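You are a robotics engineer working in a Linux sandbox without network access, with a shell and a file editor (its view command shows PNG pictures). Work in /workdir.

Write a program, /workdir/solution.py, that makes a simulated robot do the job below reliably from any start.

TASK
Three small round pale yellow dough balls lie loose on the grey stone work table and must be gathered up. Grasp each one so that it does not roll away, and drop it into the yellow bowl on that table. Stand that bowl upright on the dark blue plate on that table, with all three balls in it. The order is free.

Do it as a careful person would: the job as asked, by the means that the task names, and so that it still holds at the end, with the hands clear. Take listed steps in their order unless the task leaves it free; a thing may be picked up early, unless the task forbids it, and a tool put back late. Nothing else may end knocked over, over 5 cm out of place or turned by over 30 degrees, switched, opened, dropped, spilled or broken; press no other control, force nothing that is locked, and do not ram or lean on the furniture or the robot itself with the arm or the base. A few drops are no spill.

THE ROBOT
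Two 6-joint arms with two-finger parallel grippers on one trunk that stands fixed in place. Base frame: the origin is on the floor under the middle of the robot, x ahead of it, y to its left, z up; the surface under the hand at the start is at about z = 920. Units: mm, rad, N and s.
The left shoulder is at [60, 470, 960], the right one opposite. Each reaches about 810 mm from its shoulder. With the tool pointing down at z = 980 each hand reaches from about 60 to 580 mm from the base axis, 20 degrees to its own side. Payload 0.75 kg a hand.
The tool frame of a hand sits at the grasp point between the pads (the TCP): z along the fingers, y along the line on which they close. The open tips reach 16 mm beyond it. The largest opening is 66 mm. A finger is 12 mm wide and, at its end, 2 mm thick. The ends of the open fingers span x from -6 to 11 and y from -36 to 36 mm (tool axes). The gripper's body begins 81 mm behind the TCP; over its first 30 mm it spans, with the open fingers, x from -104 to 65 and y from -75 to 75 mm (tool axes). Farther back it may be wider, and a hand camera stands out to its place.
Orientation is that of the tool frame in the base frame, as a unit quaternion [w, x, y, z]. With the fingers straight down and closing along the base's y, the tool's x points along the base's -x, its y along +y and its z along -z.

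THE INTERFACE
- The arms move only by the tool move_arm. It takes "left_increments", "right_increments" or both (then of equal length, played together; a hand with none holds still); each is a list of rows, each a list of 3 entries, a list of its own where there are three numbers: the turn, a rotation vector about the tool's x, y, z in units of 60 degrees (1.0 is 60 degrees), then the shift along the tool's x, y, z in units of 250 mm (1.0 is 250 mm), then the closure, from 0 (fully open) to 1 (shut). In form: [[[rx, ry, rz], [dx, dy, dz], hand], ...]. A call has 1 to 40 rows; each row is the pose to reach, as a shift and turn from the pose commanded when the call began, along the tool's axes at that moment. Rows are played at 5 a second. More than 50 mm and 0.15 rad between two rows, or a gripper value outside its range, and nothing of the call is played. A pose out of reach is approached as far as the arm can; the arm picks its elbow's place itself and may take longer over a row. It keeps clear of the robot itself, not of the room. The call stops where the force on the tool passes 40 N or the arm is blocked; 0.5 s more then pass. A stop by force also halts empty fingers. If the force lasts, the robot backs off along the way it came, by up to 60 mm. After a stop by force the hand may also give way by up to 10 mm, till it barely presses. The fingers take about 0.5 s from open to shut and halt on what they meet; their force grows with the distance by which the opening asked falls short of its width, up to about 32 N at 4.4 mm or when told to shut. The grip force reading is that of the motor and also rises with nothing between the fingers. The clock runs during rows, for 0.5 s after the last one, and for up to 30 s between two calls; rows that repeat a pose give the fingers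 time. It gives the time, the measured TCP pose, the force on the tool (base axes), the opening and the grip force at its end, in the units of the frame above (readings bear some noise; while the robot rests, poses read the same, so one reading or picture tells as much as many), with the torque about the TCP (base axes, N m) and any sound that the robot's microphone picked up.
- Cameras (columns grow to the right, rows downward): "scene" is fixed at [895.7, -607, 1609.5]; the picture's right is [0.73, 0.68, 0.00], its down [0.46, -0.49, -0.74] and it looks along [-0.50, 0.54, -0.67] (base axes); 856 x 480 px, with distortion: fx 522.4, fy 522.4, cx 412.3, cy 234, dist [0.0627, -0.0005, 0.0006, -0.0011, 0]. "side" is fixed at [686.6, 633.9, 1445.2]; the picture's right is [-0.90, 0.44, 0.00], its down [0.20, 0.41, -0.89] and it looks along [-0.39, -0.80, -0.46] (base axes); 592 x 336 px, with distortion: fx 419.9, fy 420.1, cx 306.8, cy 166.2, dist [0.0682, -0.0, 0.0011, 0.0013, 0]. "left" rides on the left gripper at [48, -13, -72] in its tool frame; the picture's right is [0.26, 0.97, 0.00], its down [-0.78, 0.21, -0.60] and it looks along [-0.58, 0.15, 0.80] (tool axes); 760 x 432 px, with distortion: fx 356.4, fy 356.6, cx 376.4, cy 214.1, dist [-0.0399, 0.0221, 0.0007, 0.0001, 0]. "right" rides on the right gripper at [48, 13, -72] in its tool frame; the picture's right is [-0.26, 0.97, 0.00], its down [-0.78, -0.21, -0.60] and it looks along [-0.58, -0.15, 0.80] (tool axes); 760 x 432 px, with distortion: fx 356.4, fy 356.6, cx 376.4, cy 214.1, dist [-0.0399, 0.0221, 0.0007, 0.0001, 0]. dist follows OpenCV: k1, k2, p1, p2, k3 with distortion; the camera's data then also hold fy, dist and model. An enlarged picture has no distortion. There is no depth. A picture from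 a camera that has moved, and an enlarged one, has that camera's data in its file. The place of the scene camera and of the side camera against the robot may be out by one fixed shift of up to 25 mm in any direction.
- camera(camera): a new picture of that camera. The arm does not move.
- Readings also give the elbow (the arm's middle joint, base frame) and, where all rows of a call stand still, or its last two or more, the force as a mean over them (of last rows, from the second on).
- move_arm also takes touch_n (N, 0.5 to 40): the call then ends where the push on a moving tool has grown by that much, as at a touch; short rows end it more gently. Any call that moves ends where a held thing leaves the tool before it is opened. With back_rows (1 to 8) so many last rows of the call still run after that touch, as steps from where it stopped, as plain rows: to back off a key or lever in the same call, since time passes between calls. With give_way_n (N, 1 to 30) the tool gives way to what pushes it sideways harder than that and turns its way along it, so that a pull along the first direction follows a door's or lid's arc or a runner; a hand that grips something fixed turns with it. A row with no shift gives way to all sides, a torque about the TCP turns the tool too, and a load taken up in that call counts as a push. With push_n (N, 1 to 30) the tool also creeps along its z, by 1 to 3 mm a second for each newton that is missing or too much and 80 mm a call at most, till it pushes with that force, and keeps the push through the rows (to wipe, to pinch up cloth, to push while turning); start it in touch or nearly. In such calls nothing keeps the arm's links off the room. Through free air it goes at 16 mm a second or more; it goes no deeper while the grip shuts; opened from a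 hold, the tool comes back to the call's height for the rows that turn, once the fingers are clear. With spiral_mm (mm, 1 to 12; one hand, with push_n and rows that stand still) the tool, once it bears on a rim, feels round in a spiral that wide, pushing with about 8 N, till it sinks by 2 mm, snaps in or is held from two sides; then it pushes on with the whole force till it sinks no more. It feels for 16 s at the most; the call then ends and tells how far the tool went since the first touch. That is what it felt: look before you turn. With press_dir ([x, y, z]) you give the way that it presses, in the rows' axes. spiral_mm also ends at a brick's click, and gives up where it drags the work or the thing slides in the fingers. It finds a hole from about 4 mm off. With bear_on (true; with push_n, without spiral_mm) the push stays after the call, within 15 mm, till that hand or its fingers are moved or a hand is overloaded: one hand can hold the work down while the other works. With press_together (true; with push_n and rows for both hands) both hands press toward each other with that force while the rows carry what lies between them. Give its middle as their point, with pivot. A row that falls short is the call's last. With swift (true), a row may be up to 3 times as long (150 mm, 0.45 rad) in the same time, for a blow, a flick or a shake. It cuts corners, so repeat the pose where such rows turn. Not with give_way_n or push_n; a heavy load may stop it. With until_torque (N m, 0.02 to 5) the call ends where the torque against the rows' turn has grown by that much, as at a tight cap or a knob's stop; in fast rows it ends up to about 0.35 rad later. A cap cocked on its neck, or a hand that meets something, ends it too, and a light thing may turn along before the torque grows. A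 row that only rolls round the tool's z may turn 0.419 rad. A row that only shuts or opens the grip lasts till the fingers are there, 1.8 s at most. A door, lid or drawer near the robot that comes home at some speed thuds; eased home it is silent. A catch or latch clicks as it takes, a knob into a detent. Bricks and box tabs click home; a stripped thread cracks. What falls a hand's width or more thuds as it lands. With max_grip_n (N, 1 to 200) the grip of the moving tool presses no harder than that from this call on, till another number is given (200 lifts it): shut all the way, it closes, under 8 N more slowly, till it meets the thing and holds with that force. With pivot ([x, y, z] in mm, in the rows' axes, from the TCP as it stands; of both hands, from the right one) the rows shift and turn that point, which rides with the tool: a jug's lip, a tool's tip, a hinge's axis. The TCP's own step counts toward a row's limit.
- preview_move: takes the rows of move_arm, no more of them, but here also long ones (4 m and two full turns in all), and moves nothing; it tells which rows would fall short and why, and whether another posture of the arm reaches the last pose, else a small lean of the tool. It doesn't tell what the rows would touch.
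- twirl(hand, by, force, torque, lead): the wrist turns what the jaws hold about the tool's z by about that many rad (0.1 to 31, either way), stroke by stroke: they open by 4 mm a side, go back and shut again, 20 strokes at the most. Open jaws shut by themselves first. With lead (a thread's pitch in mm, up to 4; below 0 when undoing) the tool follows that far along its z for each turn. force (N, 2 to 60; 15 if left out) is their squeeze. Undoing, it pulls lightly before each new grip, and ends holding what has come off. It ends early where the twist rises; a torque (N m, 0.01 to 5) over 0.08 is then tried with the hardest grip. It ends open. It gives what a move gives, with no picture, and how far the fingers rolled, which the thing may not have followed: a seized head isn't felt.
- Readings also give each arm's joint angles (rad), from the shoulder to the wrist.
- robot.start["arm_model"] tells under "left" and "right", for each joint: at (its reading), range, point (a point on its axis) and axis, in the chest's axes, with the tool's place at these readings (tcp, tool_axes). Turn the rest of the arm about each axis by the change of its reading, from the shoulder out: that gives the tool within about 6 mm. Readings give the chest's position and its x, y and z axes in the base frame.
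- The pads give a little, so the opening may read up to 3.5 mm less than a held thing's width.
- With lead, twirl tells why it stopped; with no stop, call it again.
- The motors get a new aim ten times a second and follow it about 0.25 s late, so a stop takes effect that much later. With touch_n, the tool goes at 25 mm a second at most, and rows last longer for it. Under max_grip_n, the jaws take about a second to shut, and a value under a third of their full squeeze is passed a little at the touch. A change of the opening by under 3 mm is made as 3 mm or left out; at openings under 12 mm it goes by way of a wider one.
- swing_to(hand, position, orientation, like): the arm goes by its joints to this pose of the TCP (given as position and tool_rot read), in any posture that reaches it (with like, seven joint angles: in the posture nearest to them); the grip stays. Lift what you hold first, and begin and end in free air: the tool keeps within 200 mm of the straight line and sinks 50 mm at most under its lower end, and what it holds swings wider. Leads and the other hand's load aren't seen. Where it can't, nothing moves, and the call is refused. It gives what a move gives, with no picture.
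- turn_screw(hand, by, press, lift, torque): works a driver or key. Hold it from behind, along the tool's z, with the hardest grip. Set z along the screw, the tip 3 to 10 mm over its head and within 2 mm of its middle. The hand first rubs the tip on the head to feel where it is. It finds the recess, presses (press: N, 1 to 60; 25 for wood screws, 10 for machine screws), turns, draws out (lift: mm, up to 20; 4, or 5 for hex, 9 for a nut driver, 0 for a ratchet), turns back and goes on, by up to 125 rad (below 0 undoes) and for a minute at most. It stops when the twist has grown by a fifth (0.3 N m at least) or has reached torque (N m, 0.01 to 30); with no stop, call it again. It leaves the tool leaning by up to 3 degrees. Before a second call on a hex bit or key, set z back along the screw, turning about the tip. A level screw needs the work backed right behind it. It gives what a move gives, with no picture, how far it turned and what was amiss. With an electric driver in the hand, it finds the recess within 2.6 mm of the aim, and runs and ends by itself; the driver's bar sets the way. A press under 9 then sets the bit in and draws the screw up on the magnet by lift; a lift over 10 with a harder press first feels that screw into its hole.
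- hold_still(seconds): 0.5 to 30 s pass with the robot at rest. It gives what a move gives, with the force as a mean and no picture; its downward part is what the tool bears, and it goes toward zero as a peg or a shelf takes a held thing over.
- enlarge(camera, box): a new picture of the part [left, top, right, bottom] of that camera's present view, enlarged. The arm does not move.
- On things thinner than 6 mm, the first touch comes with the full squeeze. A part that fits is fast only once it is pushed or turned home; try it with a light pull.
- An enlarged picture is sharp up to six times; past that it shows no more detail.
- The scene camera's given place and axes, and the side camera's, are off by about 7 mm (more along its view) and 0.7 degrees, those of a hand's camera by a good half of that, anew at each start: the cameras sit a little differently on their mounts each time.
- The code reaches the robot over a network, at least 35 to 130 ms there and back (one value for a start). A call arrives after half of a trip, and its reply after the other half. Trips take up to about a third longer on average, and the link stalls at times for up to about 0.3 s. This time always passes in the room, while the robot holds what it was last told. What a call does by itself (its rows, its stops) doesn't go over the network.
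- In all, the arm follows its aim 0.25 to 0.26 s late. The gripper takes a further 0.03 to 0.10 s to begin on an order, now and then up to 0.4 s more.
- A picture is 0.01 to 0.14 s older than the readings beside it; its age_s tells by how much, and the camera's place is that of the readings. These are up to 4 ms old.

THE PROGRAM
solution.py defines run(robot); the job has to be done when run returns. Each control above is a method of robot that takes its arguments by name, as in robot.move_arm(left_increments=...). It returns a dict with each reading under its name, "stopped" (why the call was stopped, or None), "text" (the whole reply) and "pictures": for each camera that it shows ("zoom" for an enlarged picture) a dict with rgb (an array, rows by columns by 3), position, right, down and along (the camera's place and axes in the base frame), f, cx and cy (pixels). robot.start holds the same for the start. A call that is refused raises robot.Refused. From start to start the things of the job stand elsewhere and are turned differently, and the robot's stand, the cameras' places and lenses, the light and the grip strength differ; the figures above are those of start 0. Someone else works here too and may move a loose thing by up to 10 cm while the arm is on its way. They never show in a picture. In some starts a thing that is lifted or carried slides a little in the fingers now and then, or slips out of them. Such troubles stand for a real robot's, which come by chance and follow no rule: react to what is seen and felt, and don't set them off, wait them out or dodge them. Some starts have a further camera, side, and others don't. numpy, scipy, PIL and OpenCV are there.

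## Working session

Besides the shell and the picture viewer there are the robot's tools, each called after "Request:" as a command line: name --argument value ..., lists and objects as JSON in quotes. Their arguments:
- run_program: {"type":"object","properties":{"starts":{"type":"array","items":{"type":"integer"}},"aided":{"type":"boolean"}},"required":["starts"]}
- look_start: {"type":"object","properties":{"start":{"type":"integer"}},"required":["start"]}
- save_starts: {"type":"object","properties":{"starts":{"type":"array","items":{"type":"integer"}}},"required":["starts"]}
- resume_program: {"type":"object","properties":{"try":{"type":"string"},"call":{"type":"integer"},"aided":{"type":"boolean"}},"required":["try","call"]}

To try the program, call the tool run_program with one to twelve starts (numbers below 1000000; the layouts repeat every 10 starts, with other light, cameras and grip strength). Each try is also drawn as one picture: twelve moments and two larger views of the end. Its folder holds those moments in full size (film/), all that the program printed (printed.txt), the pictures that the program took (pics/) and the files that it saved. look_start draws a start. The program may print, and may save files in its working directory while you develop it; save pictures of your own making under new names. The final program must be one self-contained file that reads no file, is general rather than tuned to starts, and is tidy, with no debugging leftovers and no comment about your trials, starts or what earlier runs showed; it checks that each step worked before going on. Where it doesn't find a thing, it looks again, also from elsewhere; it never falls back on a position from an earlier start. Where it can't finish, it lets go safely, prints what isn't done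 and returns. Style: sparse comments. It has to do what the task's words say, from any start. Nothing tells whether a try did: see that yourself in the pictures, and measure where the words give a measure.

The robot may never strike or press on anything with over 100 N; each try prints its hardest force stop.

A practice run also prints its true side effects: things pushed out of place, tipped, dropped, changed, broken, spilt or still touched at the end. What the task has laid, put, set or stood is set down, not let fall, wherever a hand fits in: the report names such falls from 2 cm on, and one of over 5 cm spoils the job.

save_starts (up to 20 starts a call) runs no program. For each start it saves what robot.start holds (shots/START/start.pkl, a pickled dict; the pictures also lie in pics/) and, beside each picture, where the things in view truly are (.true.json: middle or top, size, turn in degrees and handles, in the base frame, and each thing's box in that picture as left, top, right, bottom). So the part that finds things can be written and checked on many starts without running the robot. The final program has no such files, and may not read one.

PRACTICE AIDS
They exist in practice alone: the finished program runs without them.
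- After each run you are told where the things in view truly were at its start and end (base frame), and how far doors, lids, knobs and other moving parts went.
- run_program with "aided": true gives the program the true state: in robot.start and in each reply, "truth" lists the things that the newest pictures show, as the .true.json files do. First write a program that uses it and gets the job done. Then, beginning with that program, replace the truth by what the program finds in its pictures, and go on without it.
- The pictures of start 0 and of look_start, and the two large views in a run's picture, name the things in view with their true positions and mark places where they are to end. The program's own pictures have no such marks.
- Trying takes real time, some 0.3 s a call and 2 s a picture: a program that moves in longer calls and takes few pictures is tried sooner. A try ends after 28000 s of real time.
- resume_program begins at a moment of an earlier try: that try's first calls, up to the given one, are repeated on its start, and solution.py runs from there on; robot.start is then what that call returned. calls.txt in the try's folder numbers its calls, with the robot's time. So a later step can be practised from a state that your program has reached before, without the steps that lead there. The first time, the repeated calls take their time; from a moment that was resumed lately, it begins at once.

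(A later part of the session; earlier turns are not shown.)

Request:
run_program --starts '[200,201,202,203,204,205,206,207,208,209]'

```text
start 200: the program ran to its end; ended at 206 s after 136 calls; force stops 0; side effects: none; picture: runs/015_start200/film.png
truly, at the start (base frame, mm): masa ball middle [514.0, 135.0, 935.0], turned -22.0 degrees; egg bowl middle [336.0, -103.0, 950.0], turned -135.0 degrees; masa ball middle [400.0, 53.0, 935.0], turned -40.0 degrees; masa ball middle [552.0, 30.0, 935.0], turned 136.0 degrees; side plate middle [545.0, -284.0, 932.0], turned 161.0 degrees; pasta roller crank middle [630.0, 344.0, 972.0], turned to 0.0 degrees (shut 0.0, open 360.0)
truly, at the end (base frame, mm): masa ball middle [559.0, -265.0, 953.0], turned 168.0 degrees; egg bowl middle [557.0, -291.0, 959.0], turned 180.0 degrees; masa ball middle [532.0, -297.0, 949.0], turned 108.0 degrees; masa ball middle [573.0, -303.0, 949.0], turned 124.0 degrees; side plate middle [545.0, -284.0, 932.0], turned 161.0 degrees
truly, parts that move: pasta roller crank turns from 0 (shut) to 360 (open) degrees: 0 at the start, 0 to 0 on the way, 0 at the end; kitchen scale tare button slides from 0 (shut) to 2 (open) mm: -0 at the start, -0 to -0 on the way, -0 at the end; front pasta roll turns from 0 (shut) to 360 (open) degrees: 0 at the start, 0 to 0 on the way, 0 at the end; pasta thickness dial turns from 0 (shut) to 180 (open) degrees: -0 at the start, -0 to -0 on the way, -0 at the end; back pasta roll turns from 0 (shut) to 360 (open) degrees: 0 at the start, 0 to 0 on the way, 0 at the end
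Looking again: a ball was lost from sight.

start 201: the program ran to its end; ended at 202 s after 148 calls; force stops 0; side effects: none; picture: runs/015_start201/film.png
truly, at the start (base frame, mm): masa ball middle [559.0, 72.0, 935.0], turned 27.0 degrees; egg bowl middle [371.0, -138.0, 950.0], turned -135.0 degrees; masa ball middle [409.0, -18.0, 935.0], turned -125.0 degrees; masa ball middle [554.0, -27.0, 935.0], turned 91.0 degrees; side plate middle [528.0, -277.0, 932.0], turned 153.0 degrees; pasta roller crank middle [665.0, 309.0, 972.0], turned to 0.0 degrees (shut 0.0, open 360.0)
truly, at the end (base frame, mm): masa ball middle [522.0, -255.0, 953.0], turned 26.0 degrees; egg bowl middle [529.0, -286.0, 959.0], turned -157.0 degrees; masa ball middle [522.0, -315.0, 949.0], turned -137.0 degrees; masa ball middle [550.0, -283.0, 949.0], turned 53.0 degrees; side plate middle [528.0, -277.0, 932.0], turned 153.0 degrees; pasta roller crank middle [665.0, 309.0, 972.0], turned to 0.0 degrees (shut 0.0, open 360.0)
truly, parts that move: pasta roller crank turns from 0 (shut) to 360 (open) degrees: 0 at the start, 0 to 0 on the way, 0 at the end; kitchen scale tare button slides from 0 (shut) to 2 (open) mm: -0 at the start, -0 to -0 on the way, -0 at the end; front pasta roll turns from 0 (shut) to 360 (open) degrees: 0 at the start, 0 to 0 on the way, 0 at the end; pasta thickness dial turns from 0 (shut) to 180 (open) degrees: -0 at the start, -0 to -0 on the way, -0 at the end; back pasta roll turns from 0 (shut) to 360 (open) degrees: 0 at the start, 0 to 0 on the way, 0 at the end
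Looking again: the bowl slid in the fingers.

start 202: the program ran to its end; ended at 187 s after 121 calls; force stops 0; side effects: none; picture: runs/015_start202/film.png
truly, at the start (base frame, mm): masa ball middle [622.0, 228.0, 935.0], turned -29.0 degrees; egg bowl middle [359.0, 15.0, 950.0], turned 38.0 degrees; masa ball middle [474.0, 144.0, 935.0], turned -12.0 degrees; masa ball middle [583.0, 180.0, 935.0], turned 53.0 degrees; side plate middle [583.0, -143.0, 932.0], turned -33.0 degrees
truly, at the end (base frame, mm): masa ball middle [552.0, -151.0, 952.0], turned -96.0 degrees; egg bowl middle [587.0, -149.0, 959.0], turned 5.0 degrees; masa ball middle [591.0, -174.0, 949.0], turned -63.0 degrees; masa ball middle [584.0, -126.0, 949.0], turned -58.0 degrees; side plate middle [583.0, -143.0, 932.0], turned -33.0 degrees
truly, parts that move: pasta roller crank turns from 0 (shut) to 360 (open) degrees: 0 at the start, 0 to 0 on the way, 0 at the end; front pasta roll turns from 0 (shut) to 360 (open) degrees: 0 at the start, 0 to 0 on the way, 0 at the end; back pasta roll turns from 0 (shut) to 360 (open) degrees: 0 at the start, 0 to 0 on the way, 0 at the end; pasta thickness dial turns from 0 (shut) to 180 (open) degrees: -0 at the start, -0 to -0 on the way, -0 at the end; kitchen scale tare button slides from 0 (shut) to 2 (open) mm: -0 at the start, -0 to -0 on the way, -0 at the end

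start 203: the program ran to its end; ended at 183 s after 123 calls; force stops 0; side effects: none; picture: runs/015_start203/film.png
truly, at the start (base frame, mm): masa ball middle [534.0, 26.0, 935.0], turned 112.0 degrees; egg bowl middle [333.0, -73.0, 950.0], turned 37.0 degrees; masa ball middle [453.0, 98.0, 935.0], turned 78.0 degrees; masa ball middle [463.0, 4.0, 935.0], turned -135.0 degrees; side plate middle [509.0, -170.0, 932.0], turned -135.0 degrees; pasta roller crank middle [630.0, 344.0, 972.0], turned to 0.0 degrees (shut 0.0, open 360.0)
truly, at the end (base frame, mm): masa ball middle [498.0, -184.0, 953.0], turned 65.0 degrees; egg bowl middle [523.0, -167.0, 959.0], turned 3.0 degrees; masa ball middle [535.0, -196.0, 949.0], turned 5.0 degrees; masa ball middle [528.0, -150.0, 949.0], turned -180.0 degrees; side plate middle [509.0, -170.0, 932.0], turned -135.0 degrees; pasta roller crank middle [630.0, 344.0, 972.0], turned to 0.0 degrees (shut 0.0, open 360.0)
truly, parts that move: pasta roller crank turns from 0 (shut) to 360 (open) degrees: 0 at the start, 0 to 0 on the way, 0 at the end; front pasta roll turns from 0 (shut) to 360 (open) degrees: 0 at the start, 0 to 0 on the way, 0 at the end; back pasta roll turns from 0 (shut) to 360 (open) degrees: 0 at the start, 0 to 0 on the way, 0 at the end; pasta thickness dial turns from 0 (shut) to 180 (open) degrees: -0 at the start, -0 to -0 on the way, -0 at the end; kitchen scale tare button slides from 0 (shut) to 2 (open) mm: -0 at the start, -0 to -0 on the way, -0 at the end

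start 204: the program ran to its end; ended at 168 s after 121 calls; force stops 0; side effects: none; picture: runs/015_start204/film.png
truly, at the start (base frame, mm): masa ball middle [565.0, -5.0, 935.0], turned 126.0 degrees; egg bowl middle [416.0, -139.0, 950.0], turned 54.0 degrees; masa ball middle [477.0, -23.0, 935.0], turned 119.0 degrees; masa ball middle [623.0, -60.0, 935.0], turned 31.0 degrees; side plate middle [586.0, -308.0, 932.0], turned 165.0 degrees
truly, at the end (base frame, mm): masa ball middle [580.0, -339.0, 953.0], turned 178.0 degrees; egg bowl middle [585.0, -305.0, 959.0], turned 30.0 degrees; masa ball middle [549.0, -298.0, 952.0], turned 117.0 degrees; masa ball middle [594.0, -299.0, 949.0], turned -4.0 degrees; side plate middle [586.0, -308.0, 932.0], turned 165.0 degrees
truly, parts that move: kitchen scale tare button slides from 0 (shut) to 2 (open) mm: -0 at the start, -0 to -0 on the way, -0 at the end; front pasta roll turns from 0 (shut) to 360 (open) degrees: 0 at the start, 0 to 0 on the way, 0 at the end; pasta thickness dial turns from 0 (shut) to 180 (open) degrees: -0 at the start, -0 to -0 on the way, -0 at the end; back pasta roll turns from 0 (shut) to 360 (open) degrees: 0 at the start, 0 to 0 on the way, 0 at the end; pasta roller crank turns from 0 (shut) to 360 (open) degrees: 0 at the start, 0 to 0 on the way, 0 at the end

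start 205: the program ran to its end; ended at 205 s after 136 calls; force stops 0; side effects: none; picture: runs/015_start205/film.png
truly, at the start (base frame, mm): masa ball middle [595.0, 144.0, 935.0], turned -60.0 degrees; egg bowl middle [390.0, -118.0, 950.0], turned -39.0 degrees; masa ball middle [473.0, 25.0, 935.0], turned 115.0 degrees; masa ball middle [570.0, 23.0, 935.0], turned 73.0 degrees; side plate middle [586.0, -224.0, 932.0], turned -42.0 degrees
truly, at the end (base frame, mm): masa ball middle [571.0, -256.0, 952.0], turned -133.0 degrees; egg bowl middle [586.0, -227.0, 959.0], turned -60.0 degrees; masa ball middle [569.0, -200.0, 953.0], turned 58.0 degrees; masa ball middle [597.0, -224.0, 949.0], turned 29.0 degrees; side plate middle [586.0, -224.0, 932.0], turned -42.0 degrees
truly, parts that move: kitchen scale tare button slides from 0 (shut) to 2 (open) mm: -0 at the start, -0 to -0 on the way, -0 at the end; front pasta roll turns from 0 (shut) to 360 (open) degrees: 0 at the start, 0 to 0 on the way, 0 at the end; pasta thickness dial turns from 0 (shut) to 180 (open) degrees: -0 at the start, -0 to -0 on the way, -0 at the end; back pasta roll turns from 0 (shut) to 360 (open) degrees: 0 at the start, 0 to 0 on the way, 0 at the end; pasta roller crank turns from 0 (shut) to 360 (open) degrees: 0 at the start, 0 to 0 on the way, 0 at the end
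Looking again: a ball was lost from sight.

start 206: the program ran to its end; ended at 177 s after 123 calls; force stops 0; side effects: none; picture: runs/015_start206/film.png
truly, at the start (base frame, mm): masa ball middle [472.0, 99.0, 935.0], turned -40.0 degrees; egg bowl middle [356.0, -60.0, 950.0], turned -35.0 degrees; masa ball middle [521.0, 152.0, 935.0], turned -60.0 degrees; masa ball middle [586.0, 115.0, 935.0], turned 105.0 degrees; side plate middle [562.0, -180.0, 932.0], turned -70.0 degrees
truly, at the end (base frame, mm): masa ball middle [517.0, -175.0, 952.0], turned -132.0 degrees; egg bowl middle [550.0, -175.0, 959.0], turned -57.0 degrees; masa ball middle [550.0, -197.0, 949.0], turned -151.0 degrees; masa ball middle [543.0, -145.0, 949.0], turned 58.0 degrees; side plate middle [562.0, -180.0, 932.0], turned -71.0 degrees; pasta roller crank middle [665.0, 379.0, 972.0], turned to 0.0 degrees (shut 0.0, open 360.0)
truly, parts that move: pasta roller crank turns from 0 (shut) to 360 (open) degrees: 0 at the start, 0 to 0 on the way, 0 at the end; front pasta roll turns from 0 (shut) to 360 (open) degrees: 0 at the start, 0 to 0 on the way, 0 at the end; back pasta roll turns from 0 (shut) to 360 (open) degrees: 0 at the start, 0 to 0 on the way, 0 at the end; pasta thickness dial turns from 0 (shut) to 180 (open) degrees: -0 at the start, -0 to -0 on the way, -0 at the end; kitchen scale tare button slides from 0 (shut) to 2 (open) mm: -0 at the start, -0 to -0 on the way, -0 at the end

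start 207: the program ran to its end; ended at 171 s after 121 calls; force stops 0; side effects: none; picture: runs/015_start207/film.png
truly, at the start (base frame, mm): masa ball middle [518.0, 115.0, 935.0], turned -153.0 degrees; egg bowl middle [322.0, -105.0, 950.0], turned 40.0 degrees; masa ball middle [388.0, -2.0, 935.0], turned 149.0 degrees; masa ball middle [418.0, 63.0, 935.0], turned -127.0 degrees; side plate middle [540.0, -243.0, 932.0], turned 0.0 degrees; kitchen scale tare button middle [689.0, -139.0, 939.0], slid to -0.0 (shut 0.0, open 2.0)
truly, at the end (base frame, mm): masa ball middle [519.0, -214.0, 952.0], turned 173.0 degrees; egg bowl middle [535.0, -242.0, 959.0], turned 27.0 degrees; masa ball middle [513.0, -255.0, 949.0], turned 114.0 degrees; masa ball middle [550.0, -237.0, 949.0], turned -152.0 degrees; side plate middle [540.0, -243.0, 932.0], turned 0.0 degrees
truly, parts that move: kitchen scale tare button slides from 0 (shut) to 2 (open) mm: -0 at the start, -0 to -0 on the way, -0 at the end; pasta roller crank turns from 0 (shut) to 360 (open) degrees: 0 at the start, 0 to 0 on the way, 0 at the end; front pasta roll turns from 0 (shut) to 360 (open) degrees: 0 at the start, 0 to 0 on the way, 0 at the end; back pasta roll turns from 0 (shut) to 360 (open) degrees: 0 at the start, 0 to 0 on the way, 0 at the end; pasta thickness dial turns from 0 (shut) to 180 (open) degrees: -0 at the start, -0 to -0 on the way, -0 at the end

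start 208: the program ran to its end; ended at 172 s after 121 calls; force stops 0; side effects: none; picture: runs/015_start208/film.png
truly, at the start (base frame, mm): masa ball middle [383.0, 114.0, 935.0], turned 126.0 degrees; egg bowl middle [381.0, -162.0, 950.0], turned -90.0 degrees; masa ball middle [352.0, 47.0, 935.0], turned 3.0 degrees; masa ball middle [472.0, 6.0, 935.0], turned 115.0 degrees; side plate middle [709.0, -138.0, 932.0], turned -77.0 degrees; back pasta roll middle [435.0, 338.0, 1032.0], turned to 0.0 degrees (shut 0.0, open 360.0); pasta roller crank middle [302.0, 338.0, 972.0], turned to 0.0 degrees (shut 0.0, open 360.0); front pasta roll middle [435.0, 305.0, 1032.0], turned to 0.0 degrees (shut 0.0, open 360.0); pasta thickness dial middle [536.0, 335.0, 1030.0], turned to -0.0 degrees (shut 0.0, open 180.0); pasta dough middle [590.0, 395.0, 928.0], turned 0.0 degrees
truly, at the end (base frame, mm): masa ball middle [684.0, -127.0, 952.0], turned 22.0 degrees; egg bowl middle [713.0, -150.0, 959.0], turned -111.0 degrees; masa ball middle [725.0, -150.0, 949.0], turned -36.0 degrees; masa ball middle [689.0, -167.0, 949.0], turned 107.0 degrees; side plate middle [709.0, -138.0, 932.0], turned -77.0 degrees; back pasta roll middle [435.0, 338.0, 1032.0], turned to 0.0 degrees (shut 0.0, open 360.0); pasta roller crank middle [302.0, 338.0, 972.0], turned to 0.0 degrees (shut 0.0, open 360.0); front pasta roll middle [435.0, 305.0, 1032.0], turned to 0.0 degrees (shut 0.0, open 360.0); pasta thickness dial middle [536.0, 335.0, 1030.0], turned to -0.0 degrees (shut 0.0, open 180.0); pasta dough middle [590.0, 395.0, 928.0], turned 0.0 degrees
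truly, parts that move: back pasta roll turns from 0 (shut) to 360 (open) degrees: 0 at the start, 0 to 0 on the way, 0 at the end; pasta roller crank turns from 0 (shut) to 360 (open) degrees: 0 at the start, 0 to 0 on the way, 0 at the end; front pasta roll turns from 0 (shut) to 360 (open) degrees: 0 at the start, 0 to 0 on the way, 0 at the end; pasta thickness dial turns from 0 (shut) to 180 (open) degrees: -0 at the start, -0 to -0 on the way, -0 at the end; kitchen scale tare button slides from 0 (shut) to 2 (open) mm: -0 at the start, -0 to -0 on the way, -0 at the end

start 209: the program ran to its end; ended at 200 s after 137 calls; force stops 0; side effects: none; picture: runs/015_start209/film.png
truly, at the start (base frame, mm): masa ball middle [612.0, 263.0, 935.0], turned -112.0 degrees; egg bowl middle [364.0, 53.0, 950.0], turned -133.0 degrees; masa ball middle [438.0, 148.0, 935.0], turned 20.0 degrees; masa ball middle [532.0, 248.0, 935.0], turned 26.0 degrees; side plate middle [544.0, -103.0, 932.0], turned 36.0 degrees
truly, at the end (base frame, mm): masa ball middle [519.0, -73.0, 949.0], turned -166.0 degrees; egg bowl middle [539.0, -96.0, 959.0], turned -144.0 degrees; masa ball middle [559.0, -78.0, 953.0], turned 106.0 degrees; masa ball middle [547.0, -116.0, 949.0], turned -13.0 degrees; side plate middle [544.0, -103.0, 932.0], turned 35.0 degrees
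truly, parts that move: pasta roller crank turns from 0 (shut) to 360 (open) degrees: 0 at the start, 0 to 0 on the way, 0 at the end; front pasta roll turns from 0 (shut) to 360 (open) degrees: 0 at the start, 0 to 0 on the way, 0 at the end; kitchen scale tare button slides from 0 (shut) to 2 (open) mm: -0 at the start, -0 to -0 on the way, -0 at the end; back pasta roll turns from 0 (shut) to 360 (open) degrees: 0 at the start, 0 to 0 on the way, 0 at the end; pasta thickness dial turns from 0 (shut) to 180 (open) degrees: -0 at the start, -0 to -0 on the way, -0 at the end
Looking again: a ball was lost from sight.
```

View /workdir/runs/015_start200/film.png

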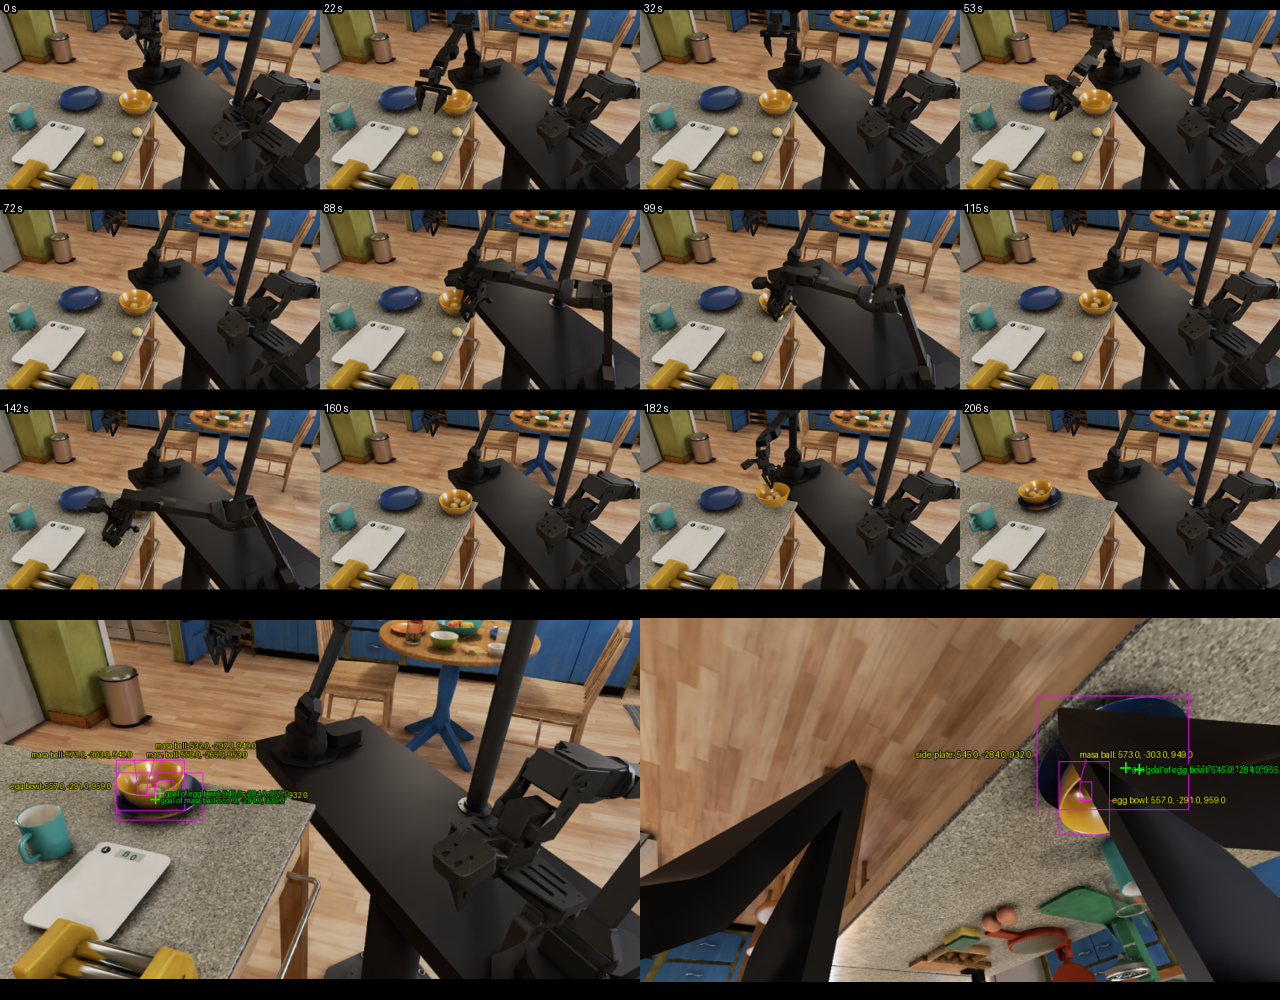

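```bash
cd /workdir && for s in 200 205 209 201; do echo "== $s"; ls runs/015_start$s/pics | grep png | sed 's/.png//' | tr '\n' ' '; echo; done; ls runs/015_start200/film; head -30 runs/015_start200/calls.txt
```

```text
== 200
000_left 000_right 000_scene 000_side 003_scene 005_right 006_scene 008_right 012_right 014_right 020_scene 022_right 023_scene 025_right 029_right 031_right 034_right 036_right 041_scene 044_right 046_scene 054_scene 056_right 057_scene 061_left 065_left 067_left 069_left 072_left 077_scene 079_left 082_scene 089_scene 091_right 092_scene 096_left 099_left 101_left 104_left 106_left 111_scene 113_left 115_scene 122_scene 124_right 125_scene 129_right 132_right 134_right 138_right 141_right 142_scene 144_right 153_scene 155_right 156_scene 
== 205
000_left 000_right 000_scene 000_side 003_scene 005_right 006_scene 008_right 012_right 014_right 017_right 019_right 024_scene 027_right 029_scene 037_scene 039_right 040_scene 044_left 048_left 050_left 055_scene 057_right 058_scene 062_left 065_left 068_left 070_left 072_left 077_scene 079_left 082_scene 089_scene 091_right 092_scene 094_right 098_right 100_right 102_right 104_right 109_scene 111_right 113_scene 120_scene 122_right 123_scene 127_right 130_right 132_right 136_right 139_right 140_scene 142_right 151_scene 153_right 154_scene 
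== 209
000_left 000_right 000_scene 000_side 003_scene 005_left 006_scene 009_left 012_left 014_left 017_left 019_left 024_scene 026_left 029_scene 036_scene 038_left 039_scene 042_left 045_left 048_left 050_left 052_left 057_scene 060_left 062_scene 069_scene 071_left 072_scene 074_left 078_left 080_left 083_left 088_scene 090_left 091_scene 093_left 097_left 099_left 101_left 103_left 108_scene 110_left 112_scene 119_scene 121_left 122_scene 128_right 130_right 133_right 137_right 140_right 141_scene 143_right 152_scene 154_right 155_scene 
== 201
000_left 000_right 000_scene 000_side 003_scene 005_right 006_scene 008_right 012_right 014_right 017_right 019_right 024_scene 026_right 029_scene 036_scene 038_right 039_scene 043_left 046_left 048_left 051_left 053_left 058_scene 060_left 063_scene 071_scene 073_right 074_scene 076_right 080_right 082_right 084_right 087_right 092_scene 094_right 096_scene 103_scene 105_right 106_scene 111_right 113_right 115_right 120_right 123_right 134_scene 136_right 137_scene 141_right 144_right 146_right 150_right 153_right 154_scene 156_right 165_scene 167_right 168_scene 
00_0s.png
01_22s.png
02_32s.png
03_53s.png
04_72s.png
05_88s.png
06_99s.png
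07_115s.png
08_142s.png
09_160s.png
10_182s.png
11_206s.png
1 1.6 s move_arm
2 5.0 s move_arm
3 5.1 s camera
4 8.7 s move_arm
5 8.8 s camera
6 9.1 s camera
7 13.9 s move_arm
8 14.0 s camera
9 15.6 s move_arm
10 18.1 s move_arm
11 18.2 s camera
12 19.9 s move_arm
13 20.0 s camera
14 21.7 s move_arm
15 23.8 s move_arm
16 28.6 s move_arm
17 28.7 s camera
18 32.1 s move_arm
19 32.2 s camera
20 32.4 s camera
21 37.1 s move_arm
22 37.2 s camera
23 38.8 s move_arm
24 41.2 s move_arm
25 41.3 s camera
26 43.0 s move_arm
27 43.1 s camera
28 44.7 s move_arm
29 44.8 s camera
30 46.3 s move_arm
```

```bash
cd /workdir && python3 - <<'E'
import cv2, numpy as np
rows=[]
for s,ns in ((200,('006_scene','012_right','014_right','020_scene')),(205,('040_scene','048_left','050_left','055_scene')),(209,('072_scene','080_left','083_left','088_scene')),(201,('106_scene','120_right','123_right','134_scene'))):
    r=[]
    for n in ns:
        im=cv2.resize(cv2.imread(f'runs/015_start{s}/pics/{n}.png'),(480,270),interpolation=cv2.INTER_AREA)
        cv2.putText(im,f'{s} {n}',(5,20),0,0.6,(255,255,255),2); r.append(im)
    rows.append(np.hstack(r))
cv2.imwrite('dev/chk2.png',np.vstack(rows))
E
```

```text
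(no output)
```

View /workdir/dev/chk2.png

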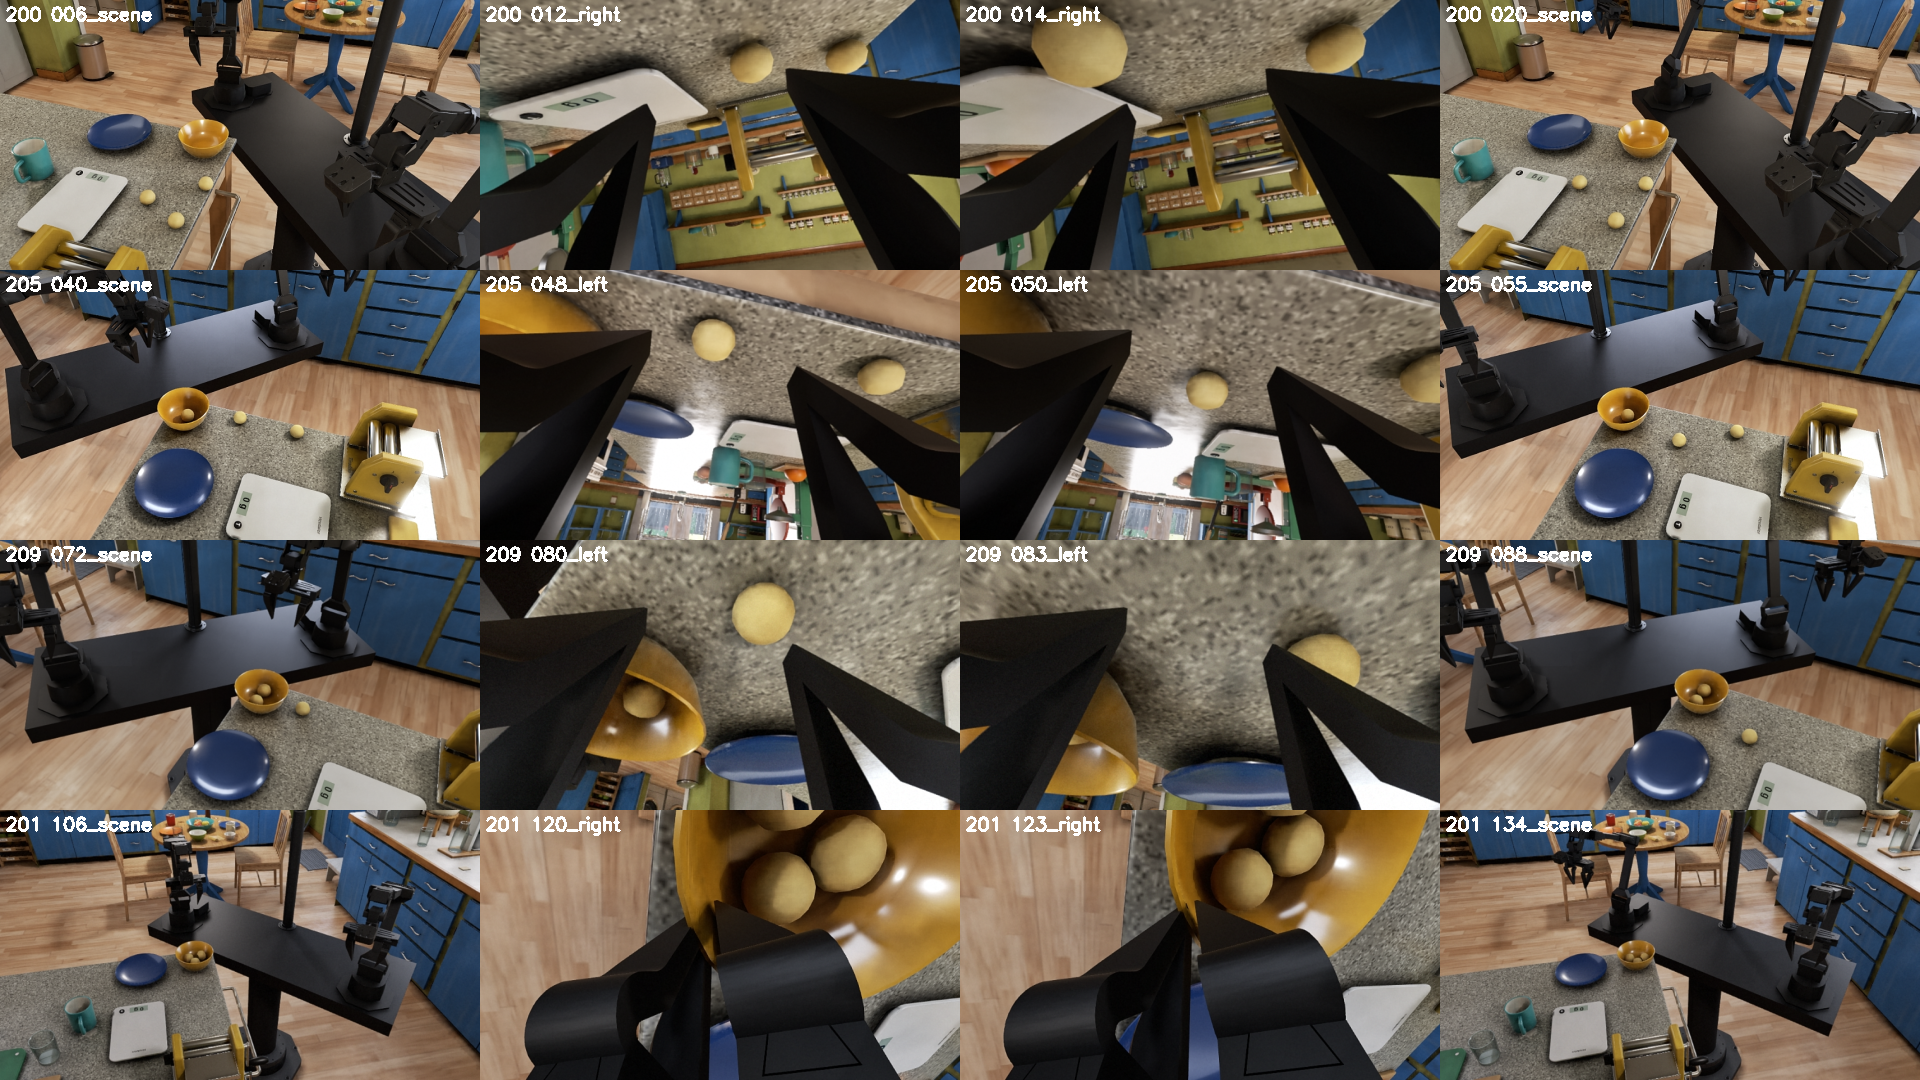

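Request:
run_program --starts '[3170,48211,902,77453,1264,650015,8836,29347,514,120458,7779,93118]'

```text
start 3170: the program ran to its end; ended at 179 s after 122 calls; force stops 0; side effects: none; picture: runs/016_start3170/film.png
truly, at the start (base frame, mm): masa ball middle [514.0, 135.0, 935.0], turned -22.0 degrees; egg bowl middle [336.0, -103.0, 950.0], turned -135.0 degrees; masa ball middle [400.0, 53.0, 935.0], turned -40.0 degrees; masa ball middle [552.0, 30.0, 935.0], turned 136.0 degrees; side plate middle [545.0, -284.0, 932.0], turned 161.0 degrees; kitchen scale tare button middle [689.0, -139.0, 939.0], slid to -0.0 (shut 0.0, open 2.0)
truly, at the end (base frame, mm): masa ball middle [540.0, -314.0, 950.0], turned -79.0 degrees; egg bowl middle [542.0, -280.0, 959.0], turned -161.0 degrees; masa ball middle [522.0, -252.0, 952.0], turned 161.0 degrees; masa ball middle [553.0, -277.0, 949.0], turned 137.0 degrees; side plate middle [545.0, -284.0, 932.0], turned 161.0 degrees; pasta roller crank middle [630.0, 344.0, 972.0], turned to 0.0 degrees (shut 0.0, open 360.0)
truly, parts that move: kitchen scale tare button slides from 0 (shut) to 2 (open) mm: -0 at the start, -0 to -0 on the way, -0 at the end; pasta roller crank turns from 0 (shut) to 360 (open) degrees: 0 at the start, 0 to 0 on the way, 0 at the end; front pasta roll turns from 0 (shut) to 360 (open) degrees: 0 at the start, 0 to 0 on the way, 0 at the end; back pasta roll turns from 0 (shut) to 360 (open) degrees: 0 at the start, 0 to 0 on the way, 0 at the end; pasta thickness dial turns from 0 (shut) to 180 (open) degrees: -0 at the start, -0 to -0 on the way, -0 at the end

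start 48211: the program ran to its end; ended at 161 s after 121 calls; force stops 0; side effects: none; picture: runs/016_start48211/film.png
truly, at the start (base frame, mm): masa ball middle [559.0, 72.0, 935.0], turned 27.0 degrees; egg bowl middle [371.0, -138.0, 950.0], turned -135.0 degrees; masa ball middle [409.0, -18.0, 935.0], turned -125.0 degrees; masa ball middle [554.0, -28.0, 935.0], turned 90.0 degrees; side plate middle [528.0, -277.0, 932.0], turned 153.0 degrees; pasta roller crank middle [665.0, 309.0, 972.0], turned to 0.0 degrees (shut 0.0, open 360.0)
truly, at the end (base frame, mm): masa ball middle [524.0, -261.0, 952.0], turned -32.0 degrees; egg bowl middle [529.0, -281.0, 959.0], turned -155.0 degrees; masa ball middle [555.0, -286.0, 949.0], turned -171.0 degrees; masa ball middle [505.0, -296.0, 949.0], turned 63.0 degrees; side plate middle [528.0, -277.0, 932.0], turned 153.0 degrees
truly, parts that move: pasta roller crank turns from 0 (shut) to 360 (open) degrees: 0 at the start, 0 to 0 on the way, 0 at the end; kitchen scale tare button slides from 0 (shut) to 2 (open) mm: -0 at the start, -0 to -0 on the way, -0 at the end; front pasta roll turns from 0 (shut) to 360 (open) degrees: 0 at the start, 0 to 0 on the way, 0 at the end; back pasta roll turns from 0 (shut) to 360 (open) degrees: 0 at the start, 0 to 0 on the way, 0 at the end; pasta thickness dial turns from 0 (shut) to 180 (open) degrees: -0 at the start, -0 to -0 on the way, -0 at the end

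start 902: the program ran to its end; ended at 185 s after 121 calls; force stops 0; side effects: none; picture: runs/016_start902/film.png
truly, at the start (base frame, mm): masa ball middle [622.0, 228.0, 935.0], turned -29.0 degrees; egg bowl middle [359.0, 15.0, 950.0], turned 38.0 degrees; masa ball middle [474.0, 144.0, 935.0], turned -12.0 degrees; masa ball middle [583.0, 180.0, 935.0], turned 53.0 degrees; side plate middle [583.0, -143.0, 932.0], turned -33.0 degrees
truly, at the end (base frame, mm): masa ball middle [560.0, -152.0, 950.0], turned -110.0 degrees; egg bowl middle [592.0, -152.0, 959.0], turned 4.0 degrees; masa ball middle [595.0, -178.0, 949.0], turned -66.0 degrees; masa ball middle [596.0, -129.0, 949.0], turned -45.0 degrees; side plate middle [583.0, -143.0, 932.0], turned -33.0 degrees
truly, parts that move: pasta roller crank turns from 0 (shut) to 360 (open) degrees: 0 at the start, 0 to 0 on the way, 0 at the end; front pasta roll turns from 0 (shut) to 360 (open) degrees: 0 at the start, 0 to 0 on the way, 0 at the end; back pasta roll turns from 0 (shut) to 360 (open) degrees: 0 at the start, 0 to 0 on the way, 0 at the end; pasta thickness dial turns from 0 (shut) to 180 (open) degrees: -0 at the start, -0 to -0 on the way, -0 at the end; kitchen scale tare button slides from 0 (shut) to 2 (open) mm: -0 at the start, -0 to -0 on the way, -0 at the end

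start 77453: the program ran to its end; ended at 191 s after 130 calls; force stops 0; side effects: none; picture: runs/016_start77453/film.png
truly, at the start (base frame, mm): masa ball middle [534.0, 26.0, 935.0], turned 112.0 degrees; egg bowl middle [333.0, -73.0, 950.0], turned 37.0 degrees; masa ball middle [453.0, 98.0, 935.0], turned 78.0 degrees; masa ball middle [463.0, 4.0, 935.0], turned -135.0 degrees; side plate middle [509.0, -170.0, 932.0], turned -135.0 degrees
truly, at the end (base frame, mm): masa ball middle [497.0, -174.0, 952.0], turned 69.0 degrees; egg bowl middle [523.0, -170.0, 959.0], turned 4.0 degrees; masa ball middle [528.0, -197.0, 949.0], turned 21.0 degrees; masa ball middle [535.0, -157.0, 949.0], turned -162.0 degrees; side plate middle [509.0, -170.0, 932.0], turned -135.0 degrees
truly, parts that move: pasta roller crank turns from 0 (shut) to 360 (open) degrees: 0 at the start, 0 to 0 on the way, 0 at the end; front pasta roll turns from 0 (shut) to 360 (open) degrees: 0 at the start, 0 to 0 on the way, 0 at the end; back pasta roll turns from 0 (shut) to 360 (open) degrees: 0 at the start, 0 to 0 on the way, 0 at the end; pasta thickness dial turns from 0 (shut) to 180 (open) degrees: -0 at the start, -0 to -0 on the way, -0 at the end; kitchen scale tare button slides from 0 (shut) to 2 (open) mm: -0 at the start, -0 to -0 on the way, -0 at the end
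Looking again: a ball is not where it was seen.

start 1264: the program ran to its end; ended at 168 s after 121 calls; force stops 0; side effects: none; picture: runs/016_start1264/film.png
truly, at the start (base frame, mm): masa ball middle [565.0, -5.0, 935.0], turned 126.0 degrees; egg bowl middle [416.0, -139.0, 950.0], turned 54.0 degrees; masa ball middle [477.0, -23.0, 935.0], turned 119.0 degrees; masa ball middle [623.0, -60.0, 935.0], turned 31.0 degrees; side plate middle [586.0, -308.0, 932.0], turned 165.0 degrees
truly, at the end (base frame, mm): masa ball middle [559.0, -315.0, 949.0], turned 105.0 degrees; egg bowl middle [586.0, -304.0, 959.0], turned 30.0 degrees; masa ball middle [567.0, -276.0, 953.0], turned 80.0 degrees; masa ball middle [597.0, -298.0, 949.0], turned -9.0 degrees; side plate middle [586.0, -308.0, 932.0], turned 165.0 degrees
truly, parts that move: kitchen scale tare button slides from 0 (shut) to 2 (open) mm: -0 at the start, -0 to -0 on the way, -0 at the end; front pasta roll turns from 0 (shut) to 360 (open) degrees: 0 at the start, 0 to 0 on the way, 0 at the end; pasta thickness dial turns from 0 (shut) to 180 (open) degrees: -0 at the start, -0 to -0 on the way, -0 at the end; back pasta roll turns from 0 (shut) to 360 (open) degrees: 0 at the start, 0 to 0 on the way, 0 at the end; pasta roller crank turns from 0 (shut) to 360 (open) degrees: 0 at the start, 0 to 0 on the way, 0 at the end

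start 650015: the program ran to its end; ended at 227 s after 156 calls; force stops 0; side effects: none; picture: runs/016_start650015/film.png
truly, at the start (base frame, mm): masa ball middle [595.0, 144.0, 935.0], turned -60.0 degrees; egg bowl middle [390.0, -118.0, 950.0], turned -39.0 degrees; masa ball middle [473.0, 25.0, 935.0], turned 115.0 degrees; masa ball middle [570.0, 23.0, 935.0], turned 73.0 degrees; side plate middle [586.0, -224.0, 932.0], turned -42.0 degrees
truly, at the end (base frame, mm): masa ball middle [596.0, -265.0, 949.0], turned -117.0 degrees; egg bowl middle [593.0, -235.0, 959.0], turned -72.0 degrees; masa ball middle [588.0, -218.0, 949.0], turned 93.0 degrees; masa ball middle [561.0, -241.0, 954.0], turned -9.0 degrees; side plate middle [586.0, -224.0, 932.0], turned -42.0 degrees
truly, parts that move: kitchen scale tare button slides from 0 (shut) to 2 (open) mm: -0 at the start, -0 to -0 on the way, -0 at the end; front pasta roll turns from 0 (shut) to 360 (open) degrees: 0 at the start, 0 to 0 on the way, 0 at the end; pasta roller crank turns from 0 (shut) to 360 (open) degrees: 0 at the start, 0 to 0 on the way, 0 at the end; back pasta roll turns from 0 (shut) to 360 (open) degrees: 0 at the start, 0 to 0 on the way, 0 at the end; pasta thickness dial turns from 0 (shut) to 180 (open) degrees: -0 at the start, -0 to -0 on the way, -0 at the end
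Looking again: the ball is not in the fingers.

start 8836: the program ran to its end; ended at 204 s after 138 calls; force stops 0; side effects: none; picture: runs/016_start8836/film.png
truly, at the start (base frame, mm): masa ball middle [472.0, 99.0, 935.0], turned -40.0 degrees; egg bowl middle [356.0, -60.0, 950.0], turned -35.0 degrees; masa ball middle [521.0, 152.0, 935.0], turned -60.0 degrees; masa ball middle [586.0, 115.0, 935.0], turned 105.0 degrees; side plate middle [562.0, -180.0, 932.0], turned -70.0 degrees
truly, at the end (base frame, mm): masa ball middle [584.0, -165.0, 949.0], turned -69.0 degrees; egg bowl middle [553.0, -173.0, 959.0], turned -59.0 degrees; masa ball middle [530.0, -174.0, 952.0], turned -127.0 degrees; masa ball middle [556.0, -138.0, 952.0], turned 54.0 degrees; side plate middle [562.0, -180.0, 932.0], turned -71.0 degrees; pasta roller crank middle [665.0, 379.0, 972.0], turned to 0.0 degrees (shut 0.0, open 360.0)
truly, parts that move: pasta roller crank turns from 0 (shut) to 360 (open) degrees: 0 at the start, 0 to 0 on the way, 0 at the end; front pasta roll turns from 0 (shut) to 360 (open) degrees: 0 at the start, 0 to 0 on the way, 0 at the end; back pasta roll turns from 0 (shut) to 360 (open) degrees: 0 at the start, 0 to 0 on the way, 0 at the end; pasta thickness dial turns from 0 (shut) to 180 (open) degrees: -0 at the start, -0 to -0 on the way, -0 at the end; kitchen scale tare button slides from 0 (shut) to 2 (open) mm: -0 at the start, -0 to -0 on the way, -0 at the end
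Looking again: a ball was lost from sight.

start 29347: the program ran to its end; ended at 185 s after 122 calls; force stops 0; side effects: none; picture: runs/016_start29347/film.png
truly, at the start (base frame, mm): masa ball middle [518.0, 115.0, 935.0], turned -153.0 degrees; egg bowl middle [322.0, -105.0, 950.0], turned 40.0 degrees; masa ball middle [388.0, -2.0, 935.0], turned 149.0 degrees; masa ball middle [418.0, 63.0, 935.0], turned -127.0 degrees; side plate middle [540.0, -243.0, 932.0], turned 0.0 degrees; pasta roller crank middle [630.0, 344.0, 972.0], turned to 0.0 degrees (shut 0.0, open 360.0)
truly, at the end (base frame, mm): masa ball middle [522.0, -264.0, 953.0], turned 121.0 degrees; egg bowl middle [550.0, -242.0, 959.0], turned 2.0 degrees; masa ball middle [527.0, -221.0, 954.0], turned 73.0 degrees; masa ball middle [566.0, -238.0, 949.0], turned -172.0 degrees; side plate middle [540.0, -243.0, 932.0], turned 0.0 degrees
truly, parts that move: pasta roller crank turns from 0 (shut) to 360 (open) degrees: 0 at the start, 0 to 0 on the way, 0 at the end; kitchen scale tare button slides from 0 (shut) to 2 (open) mm: -0 at the start, -0 to -0 on the way, -0 at the end; front pasta roll turns from 0 (shut) to 360 (open) degrees: 0 at the start, 0 to 0 on the way, 0 at the end; back pasta roll turns from 0 (shut) to 360 (open) degrees: 0 at the start, 0 to 0 on the way, 0 at the end; pasta thickness dial turns from 0 (shut) to 180 (open) degrees: -0 at the start, -0 to -0 on the way, -0 at the end

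start 514: the program ran to its end; ended at 180 s after 123 calls; force stops 0; side effects: none; picture: runs/016_start514/film.png
truly, at the start (base frame, mm): masa ball middle [565.0, -5.0, 935.0], turned 126.0 degrees; egg bowl middle [416.0, -139.0, 950.0], turned 54.0 degrees; masa ball middle [477.0, -23.0, 935.0], turned 119.0 degrees; masa ball middle [623.0, -60.0, 935.0], turned 31.0 degrees; side plate middle [586.0, -308.0, 932.0], turned 165.0 degrees
truly, at the end (base frame, mm): masa ball middle [557.0, -319.0, 949.0], turned 103.0 degrees; egg bowl middle [582.0, -301.0, 959.0], turned 37.0 degrees; masa ball middle [552.0, -279.0, 952.0], turned 42.0 degrees; masa ball middle [589.0, -293.0, 949.0], turned 7.0 degrees; side plate middle [586.0, -308.0, 932.0], turned 165.0 degrees
truly, parts that move: kitchen scale tare button slides from 0 (shut) to 2 (open) mm: -0 at the start, -0 to -0 on the way, -0 at the end; front pasta roll turns from 0 (shut) to 360 (open) degrees: 0 at the start, 0 to 0 on the way, 0 at the end; pasta thickness dial turns from 0 (shut) to 180 (open) degrees: -0 at the start, -0 to -0 on the way, -0 at the end; back pasta roll turns from 0 (shut) to 360 (open) degrees: 0 at the start, 0 to 0 on the way, 0 at the end; pasta roller crank turns from 0 (shut) to 360 (open) degrees: 0 at the start, 0 to 0 on the way, 0 at the end

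start 120458: the program ran to its end; ended at 196 s after 138 calls; force stops 0; side effects: none; picture: runs/016_start120458/film.png
truly, at the start (base frame, mm): masa ball middle [383.0, 114.0, 935.0], turned 126.0 degrees; egg bowl middle [381.0, -162.0, 950.0], turned -90.0 degrees; masa ball middle [352.0, 47.0, 935.0], turned 3.0 degrees; masa ball middle [472.0, 6.0, 935.0], turned 115.0 degrees; side plate middle [709.0, -138.0, 932.0], turned -77.0 degrees; front pasta roll middle [435.0, 305.0, 1032.0], turned to 0.0 degrees (shut 0.0, open 360.0); pasta roller crank middle [302.0, 338.0, 972.0], turned to 0.0 degrees (shut 0.0, open 360.0); back pasta roll middle [435.0, 338.0, 1032.0], turned to 0.0 degrees (shut 0.0, open 360.0); pasta thickness dial middle [536.0, 335.0, 1030.0], turned to -0.0 degrees (shut 0.0, open 180.0); kitchen scale middle [630.0, 125.0, 929.0], turned 0.0 degrees
truly, at the end (base frame, mm): masa ball middle [684.0, -161.0, 949.0], turned 93.0 degrees; egg bowl middle [710.0, -146.0, 959.0], turned -110.0 degrees; masa ball middle [700.0, -120.0, 952.0], turned 63.0 degrees; masa ball middle [726.0, -148.0, 949.0], turned 93.0 degrees; side plate middle [709.0, -138.0, 932.0], turned -77.0 degrees; back pasta roll middle [435.0, 338.0, 1032.0], turned to 0.0 degrees (shut 0.0, open 360.0); pasta roller crank middle [302.0, 338.0, 972.0], turned to 0.0 degrees (shut 0.0, open 360.0); front pasta roll middle [435.0, 305.0, 1032.0], turned to 0.0 degrees (shut 0.0, open 360.0); pasta thickness dial middle [536.0, 335.0, 1030.0], turned to -0.0 degrees (shut 0.0, open 180.0); pasta dough middle [590.0, 395.0, 928.0], turned 0.0 degrees
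truly, parts that move: front pasta roll turns from 0 (shut) to 360 (open) degrees: 0 at the start, 0 to 0 on the way, 0 at the end; pasta roller crank turns from 0 (shut) to 360 (open) degrees: 0 at the start, 0 to 0 on the way, 0 at the end; back pasta roll turns from 0 (shut) to 360 (open) degrees: 0 at the start, 0 to 0 on the way, 0 at the end; pasta thickness dial turns from 0 (shut) to 180 (open) degrees: -0 at the start, -0 to -0 on the way, -0 at the end; kitchen scale tare button slides from 0 (shut) to 2 (open) mm: -0 at the start, -0 to -0 on the way, -0 at the end
Looking again: a ball was lost from sight.

start 7779: the program ran to its end; ended at 184 s after 123 calls; force stops 0; side effects: none; picture: runs/016_start7779/film.png
truly, at the start (base frame, mm): masa ball middle [612.0, 263.0, 935.0], turned -112.0 degrees; egg bowl middle [364.0, 53.0, 950.0], turned -133.0 degrees; masa ball middle [438.0, 148.0, 935.0], turned 20.0 degrees; masa ball middle [532.0, 248.0, 935.0], turned 26.0 degrees; side plate middle [544.0, -103.0, 932.0], turned 36.0 degrees
truly, at the end (base frame, mm): masa ball middle [529.0, -107.0, 952.0], turned -19.0 degrees; egg bowl middle [558.0, -109.0, 959.0], turned -165.0 degrees; masa ball middle [560.0, -131.0, 949.0], turned 35.0 degrees; masa ball middle [561.0, -82.0, 949.0], turned -84.0 degrees; side plate middle [544.0, -103.0, 932.0], turned 36.0 degrees
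truly, parts that move: pasta roller crank turns from 0 (shut) to 360 (open) degrees: 0 at the start, 0 to 0 on the way, 0 at the end; front pasta roll turns from 0 (shut) to 360 (open) degrees: 0 at the start, 0 to 0 on the way, 0 at the end; kitchen scale tare button slides from 0 (shut) to 2 (open) mm: -0 at the start, -0 to -0 on the way, -0 at the end; back pasta roll turns from 0 (shut) to 360 (open) degrees: 0 at the start, 0 to 0 on the way, 0 at the end; pasta thickness dial turns from 0 (shut) to 180 (open) degrees: -0 at the start, -0 to -0 on the way, -0 at the end

start 93118: the program ran to its end; ended at 177 s after 124 calls; force stops 0; side effects: none; picture: runs/016_start93118/film.png
truly, at the start (base frame, mm): masa ball middle [383.0, 114.0, 935.0], turned 126.0 degrees; egg bowl middle [381.0, -162.0, 950.0], turned -90.0 degrees; masa ball middle [352.0, 47.0, 935.0], turned 3.0 degrees; masa ball middle [472.0, 6.0, 935.0], turned 115.0 degrees; side plate middle [709.0, -138.0, 932.0], turned -77.0 degrees; front pasta roll middle [435.0, 305.0, 1032.0], turned to 0.0 degrees (shut 0.0, open 360.0); pasta roller crank middle [302.0, 338.0, 972.0], turned to 0.0 degrees (shut 0.0, open 360.0); back pasta roll middle [435.0, 338.0, 1032.0], turned to 0.0 degrees (shut 0.0, open 360.0); pasta thickness dial middle [536.0, 335.0, 1030.0], turned to -0.0 degrees (shut 0.0, open 180.0); kitchen scale middle [630.0, 125.0, 929.0], turned 0.0 degrees
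truly, at the end (base frame, mm): masa ball middle [688.0, -123.0, 952.0], turned 1.0 degrees; egg bowl middle [710.0, -148.0, 959.0], turned -111.0 degrees; masa ball middle [724.0, -150.0, 949.0], turned -35.0 degrees; masa ball middle [685.0, -165.0, 949.0], turned 88.0 degrees; side plate middle [709.0, -138.0, 932.0], turned -77.0 degrees; back pasta roll middle [435.0, 338.0, 1032.0], turned to 0.0 degrees (shut 0.0, open 360.0); pasta roller crank middle [302.0, 338.0, 972.0], turned to 0.0 degrees (shut 0.0, open 360.0); front pasta roll middle [435.0, 305.0, 1032.0], turned to 0.0 degrees (shut 0.0, open 360.0); pasta thickness dial middle [536.0, 335.0, 1030.0], turned to -0.0 degrees (shut 0.0, open 180.0); pasta dough middle [590.0, 395.0, 928.0], turned 0.0 degrees
truly, parts that move: front pasta roll turns from 0 (shut) to 360 (open) degrees: 0 at the start, 0 to 0 on the way, 0 at the end; pasta roller crank turns from 0 (shut) to 360 (open) degrees: 0 at the start, 0 to 0 on the way, 0 at the end; back pasta roll turns from 0 (shut) to 360 (open) degrees: 0 at the start, 0 to 0 on the way, 0 at the end; pasta thickness dial turns from 0 (shut) to 180 (open) degrees: -0 at the start, -0 to -0 on the way, -0 at the end; kitchen scale tare button slides from 0 (shut) to 2 (open) mm: -0 at the start, -0 to -0 on the way, -0 at the end
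```

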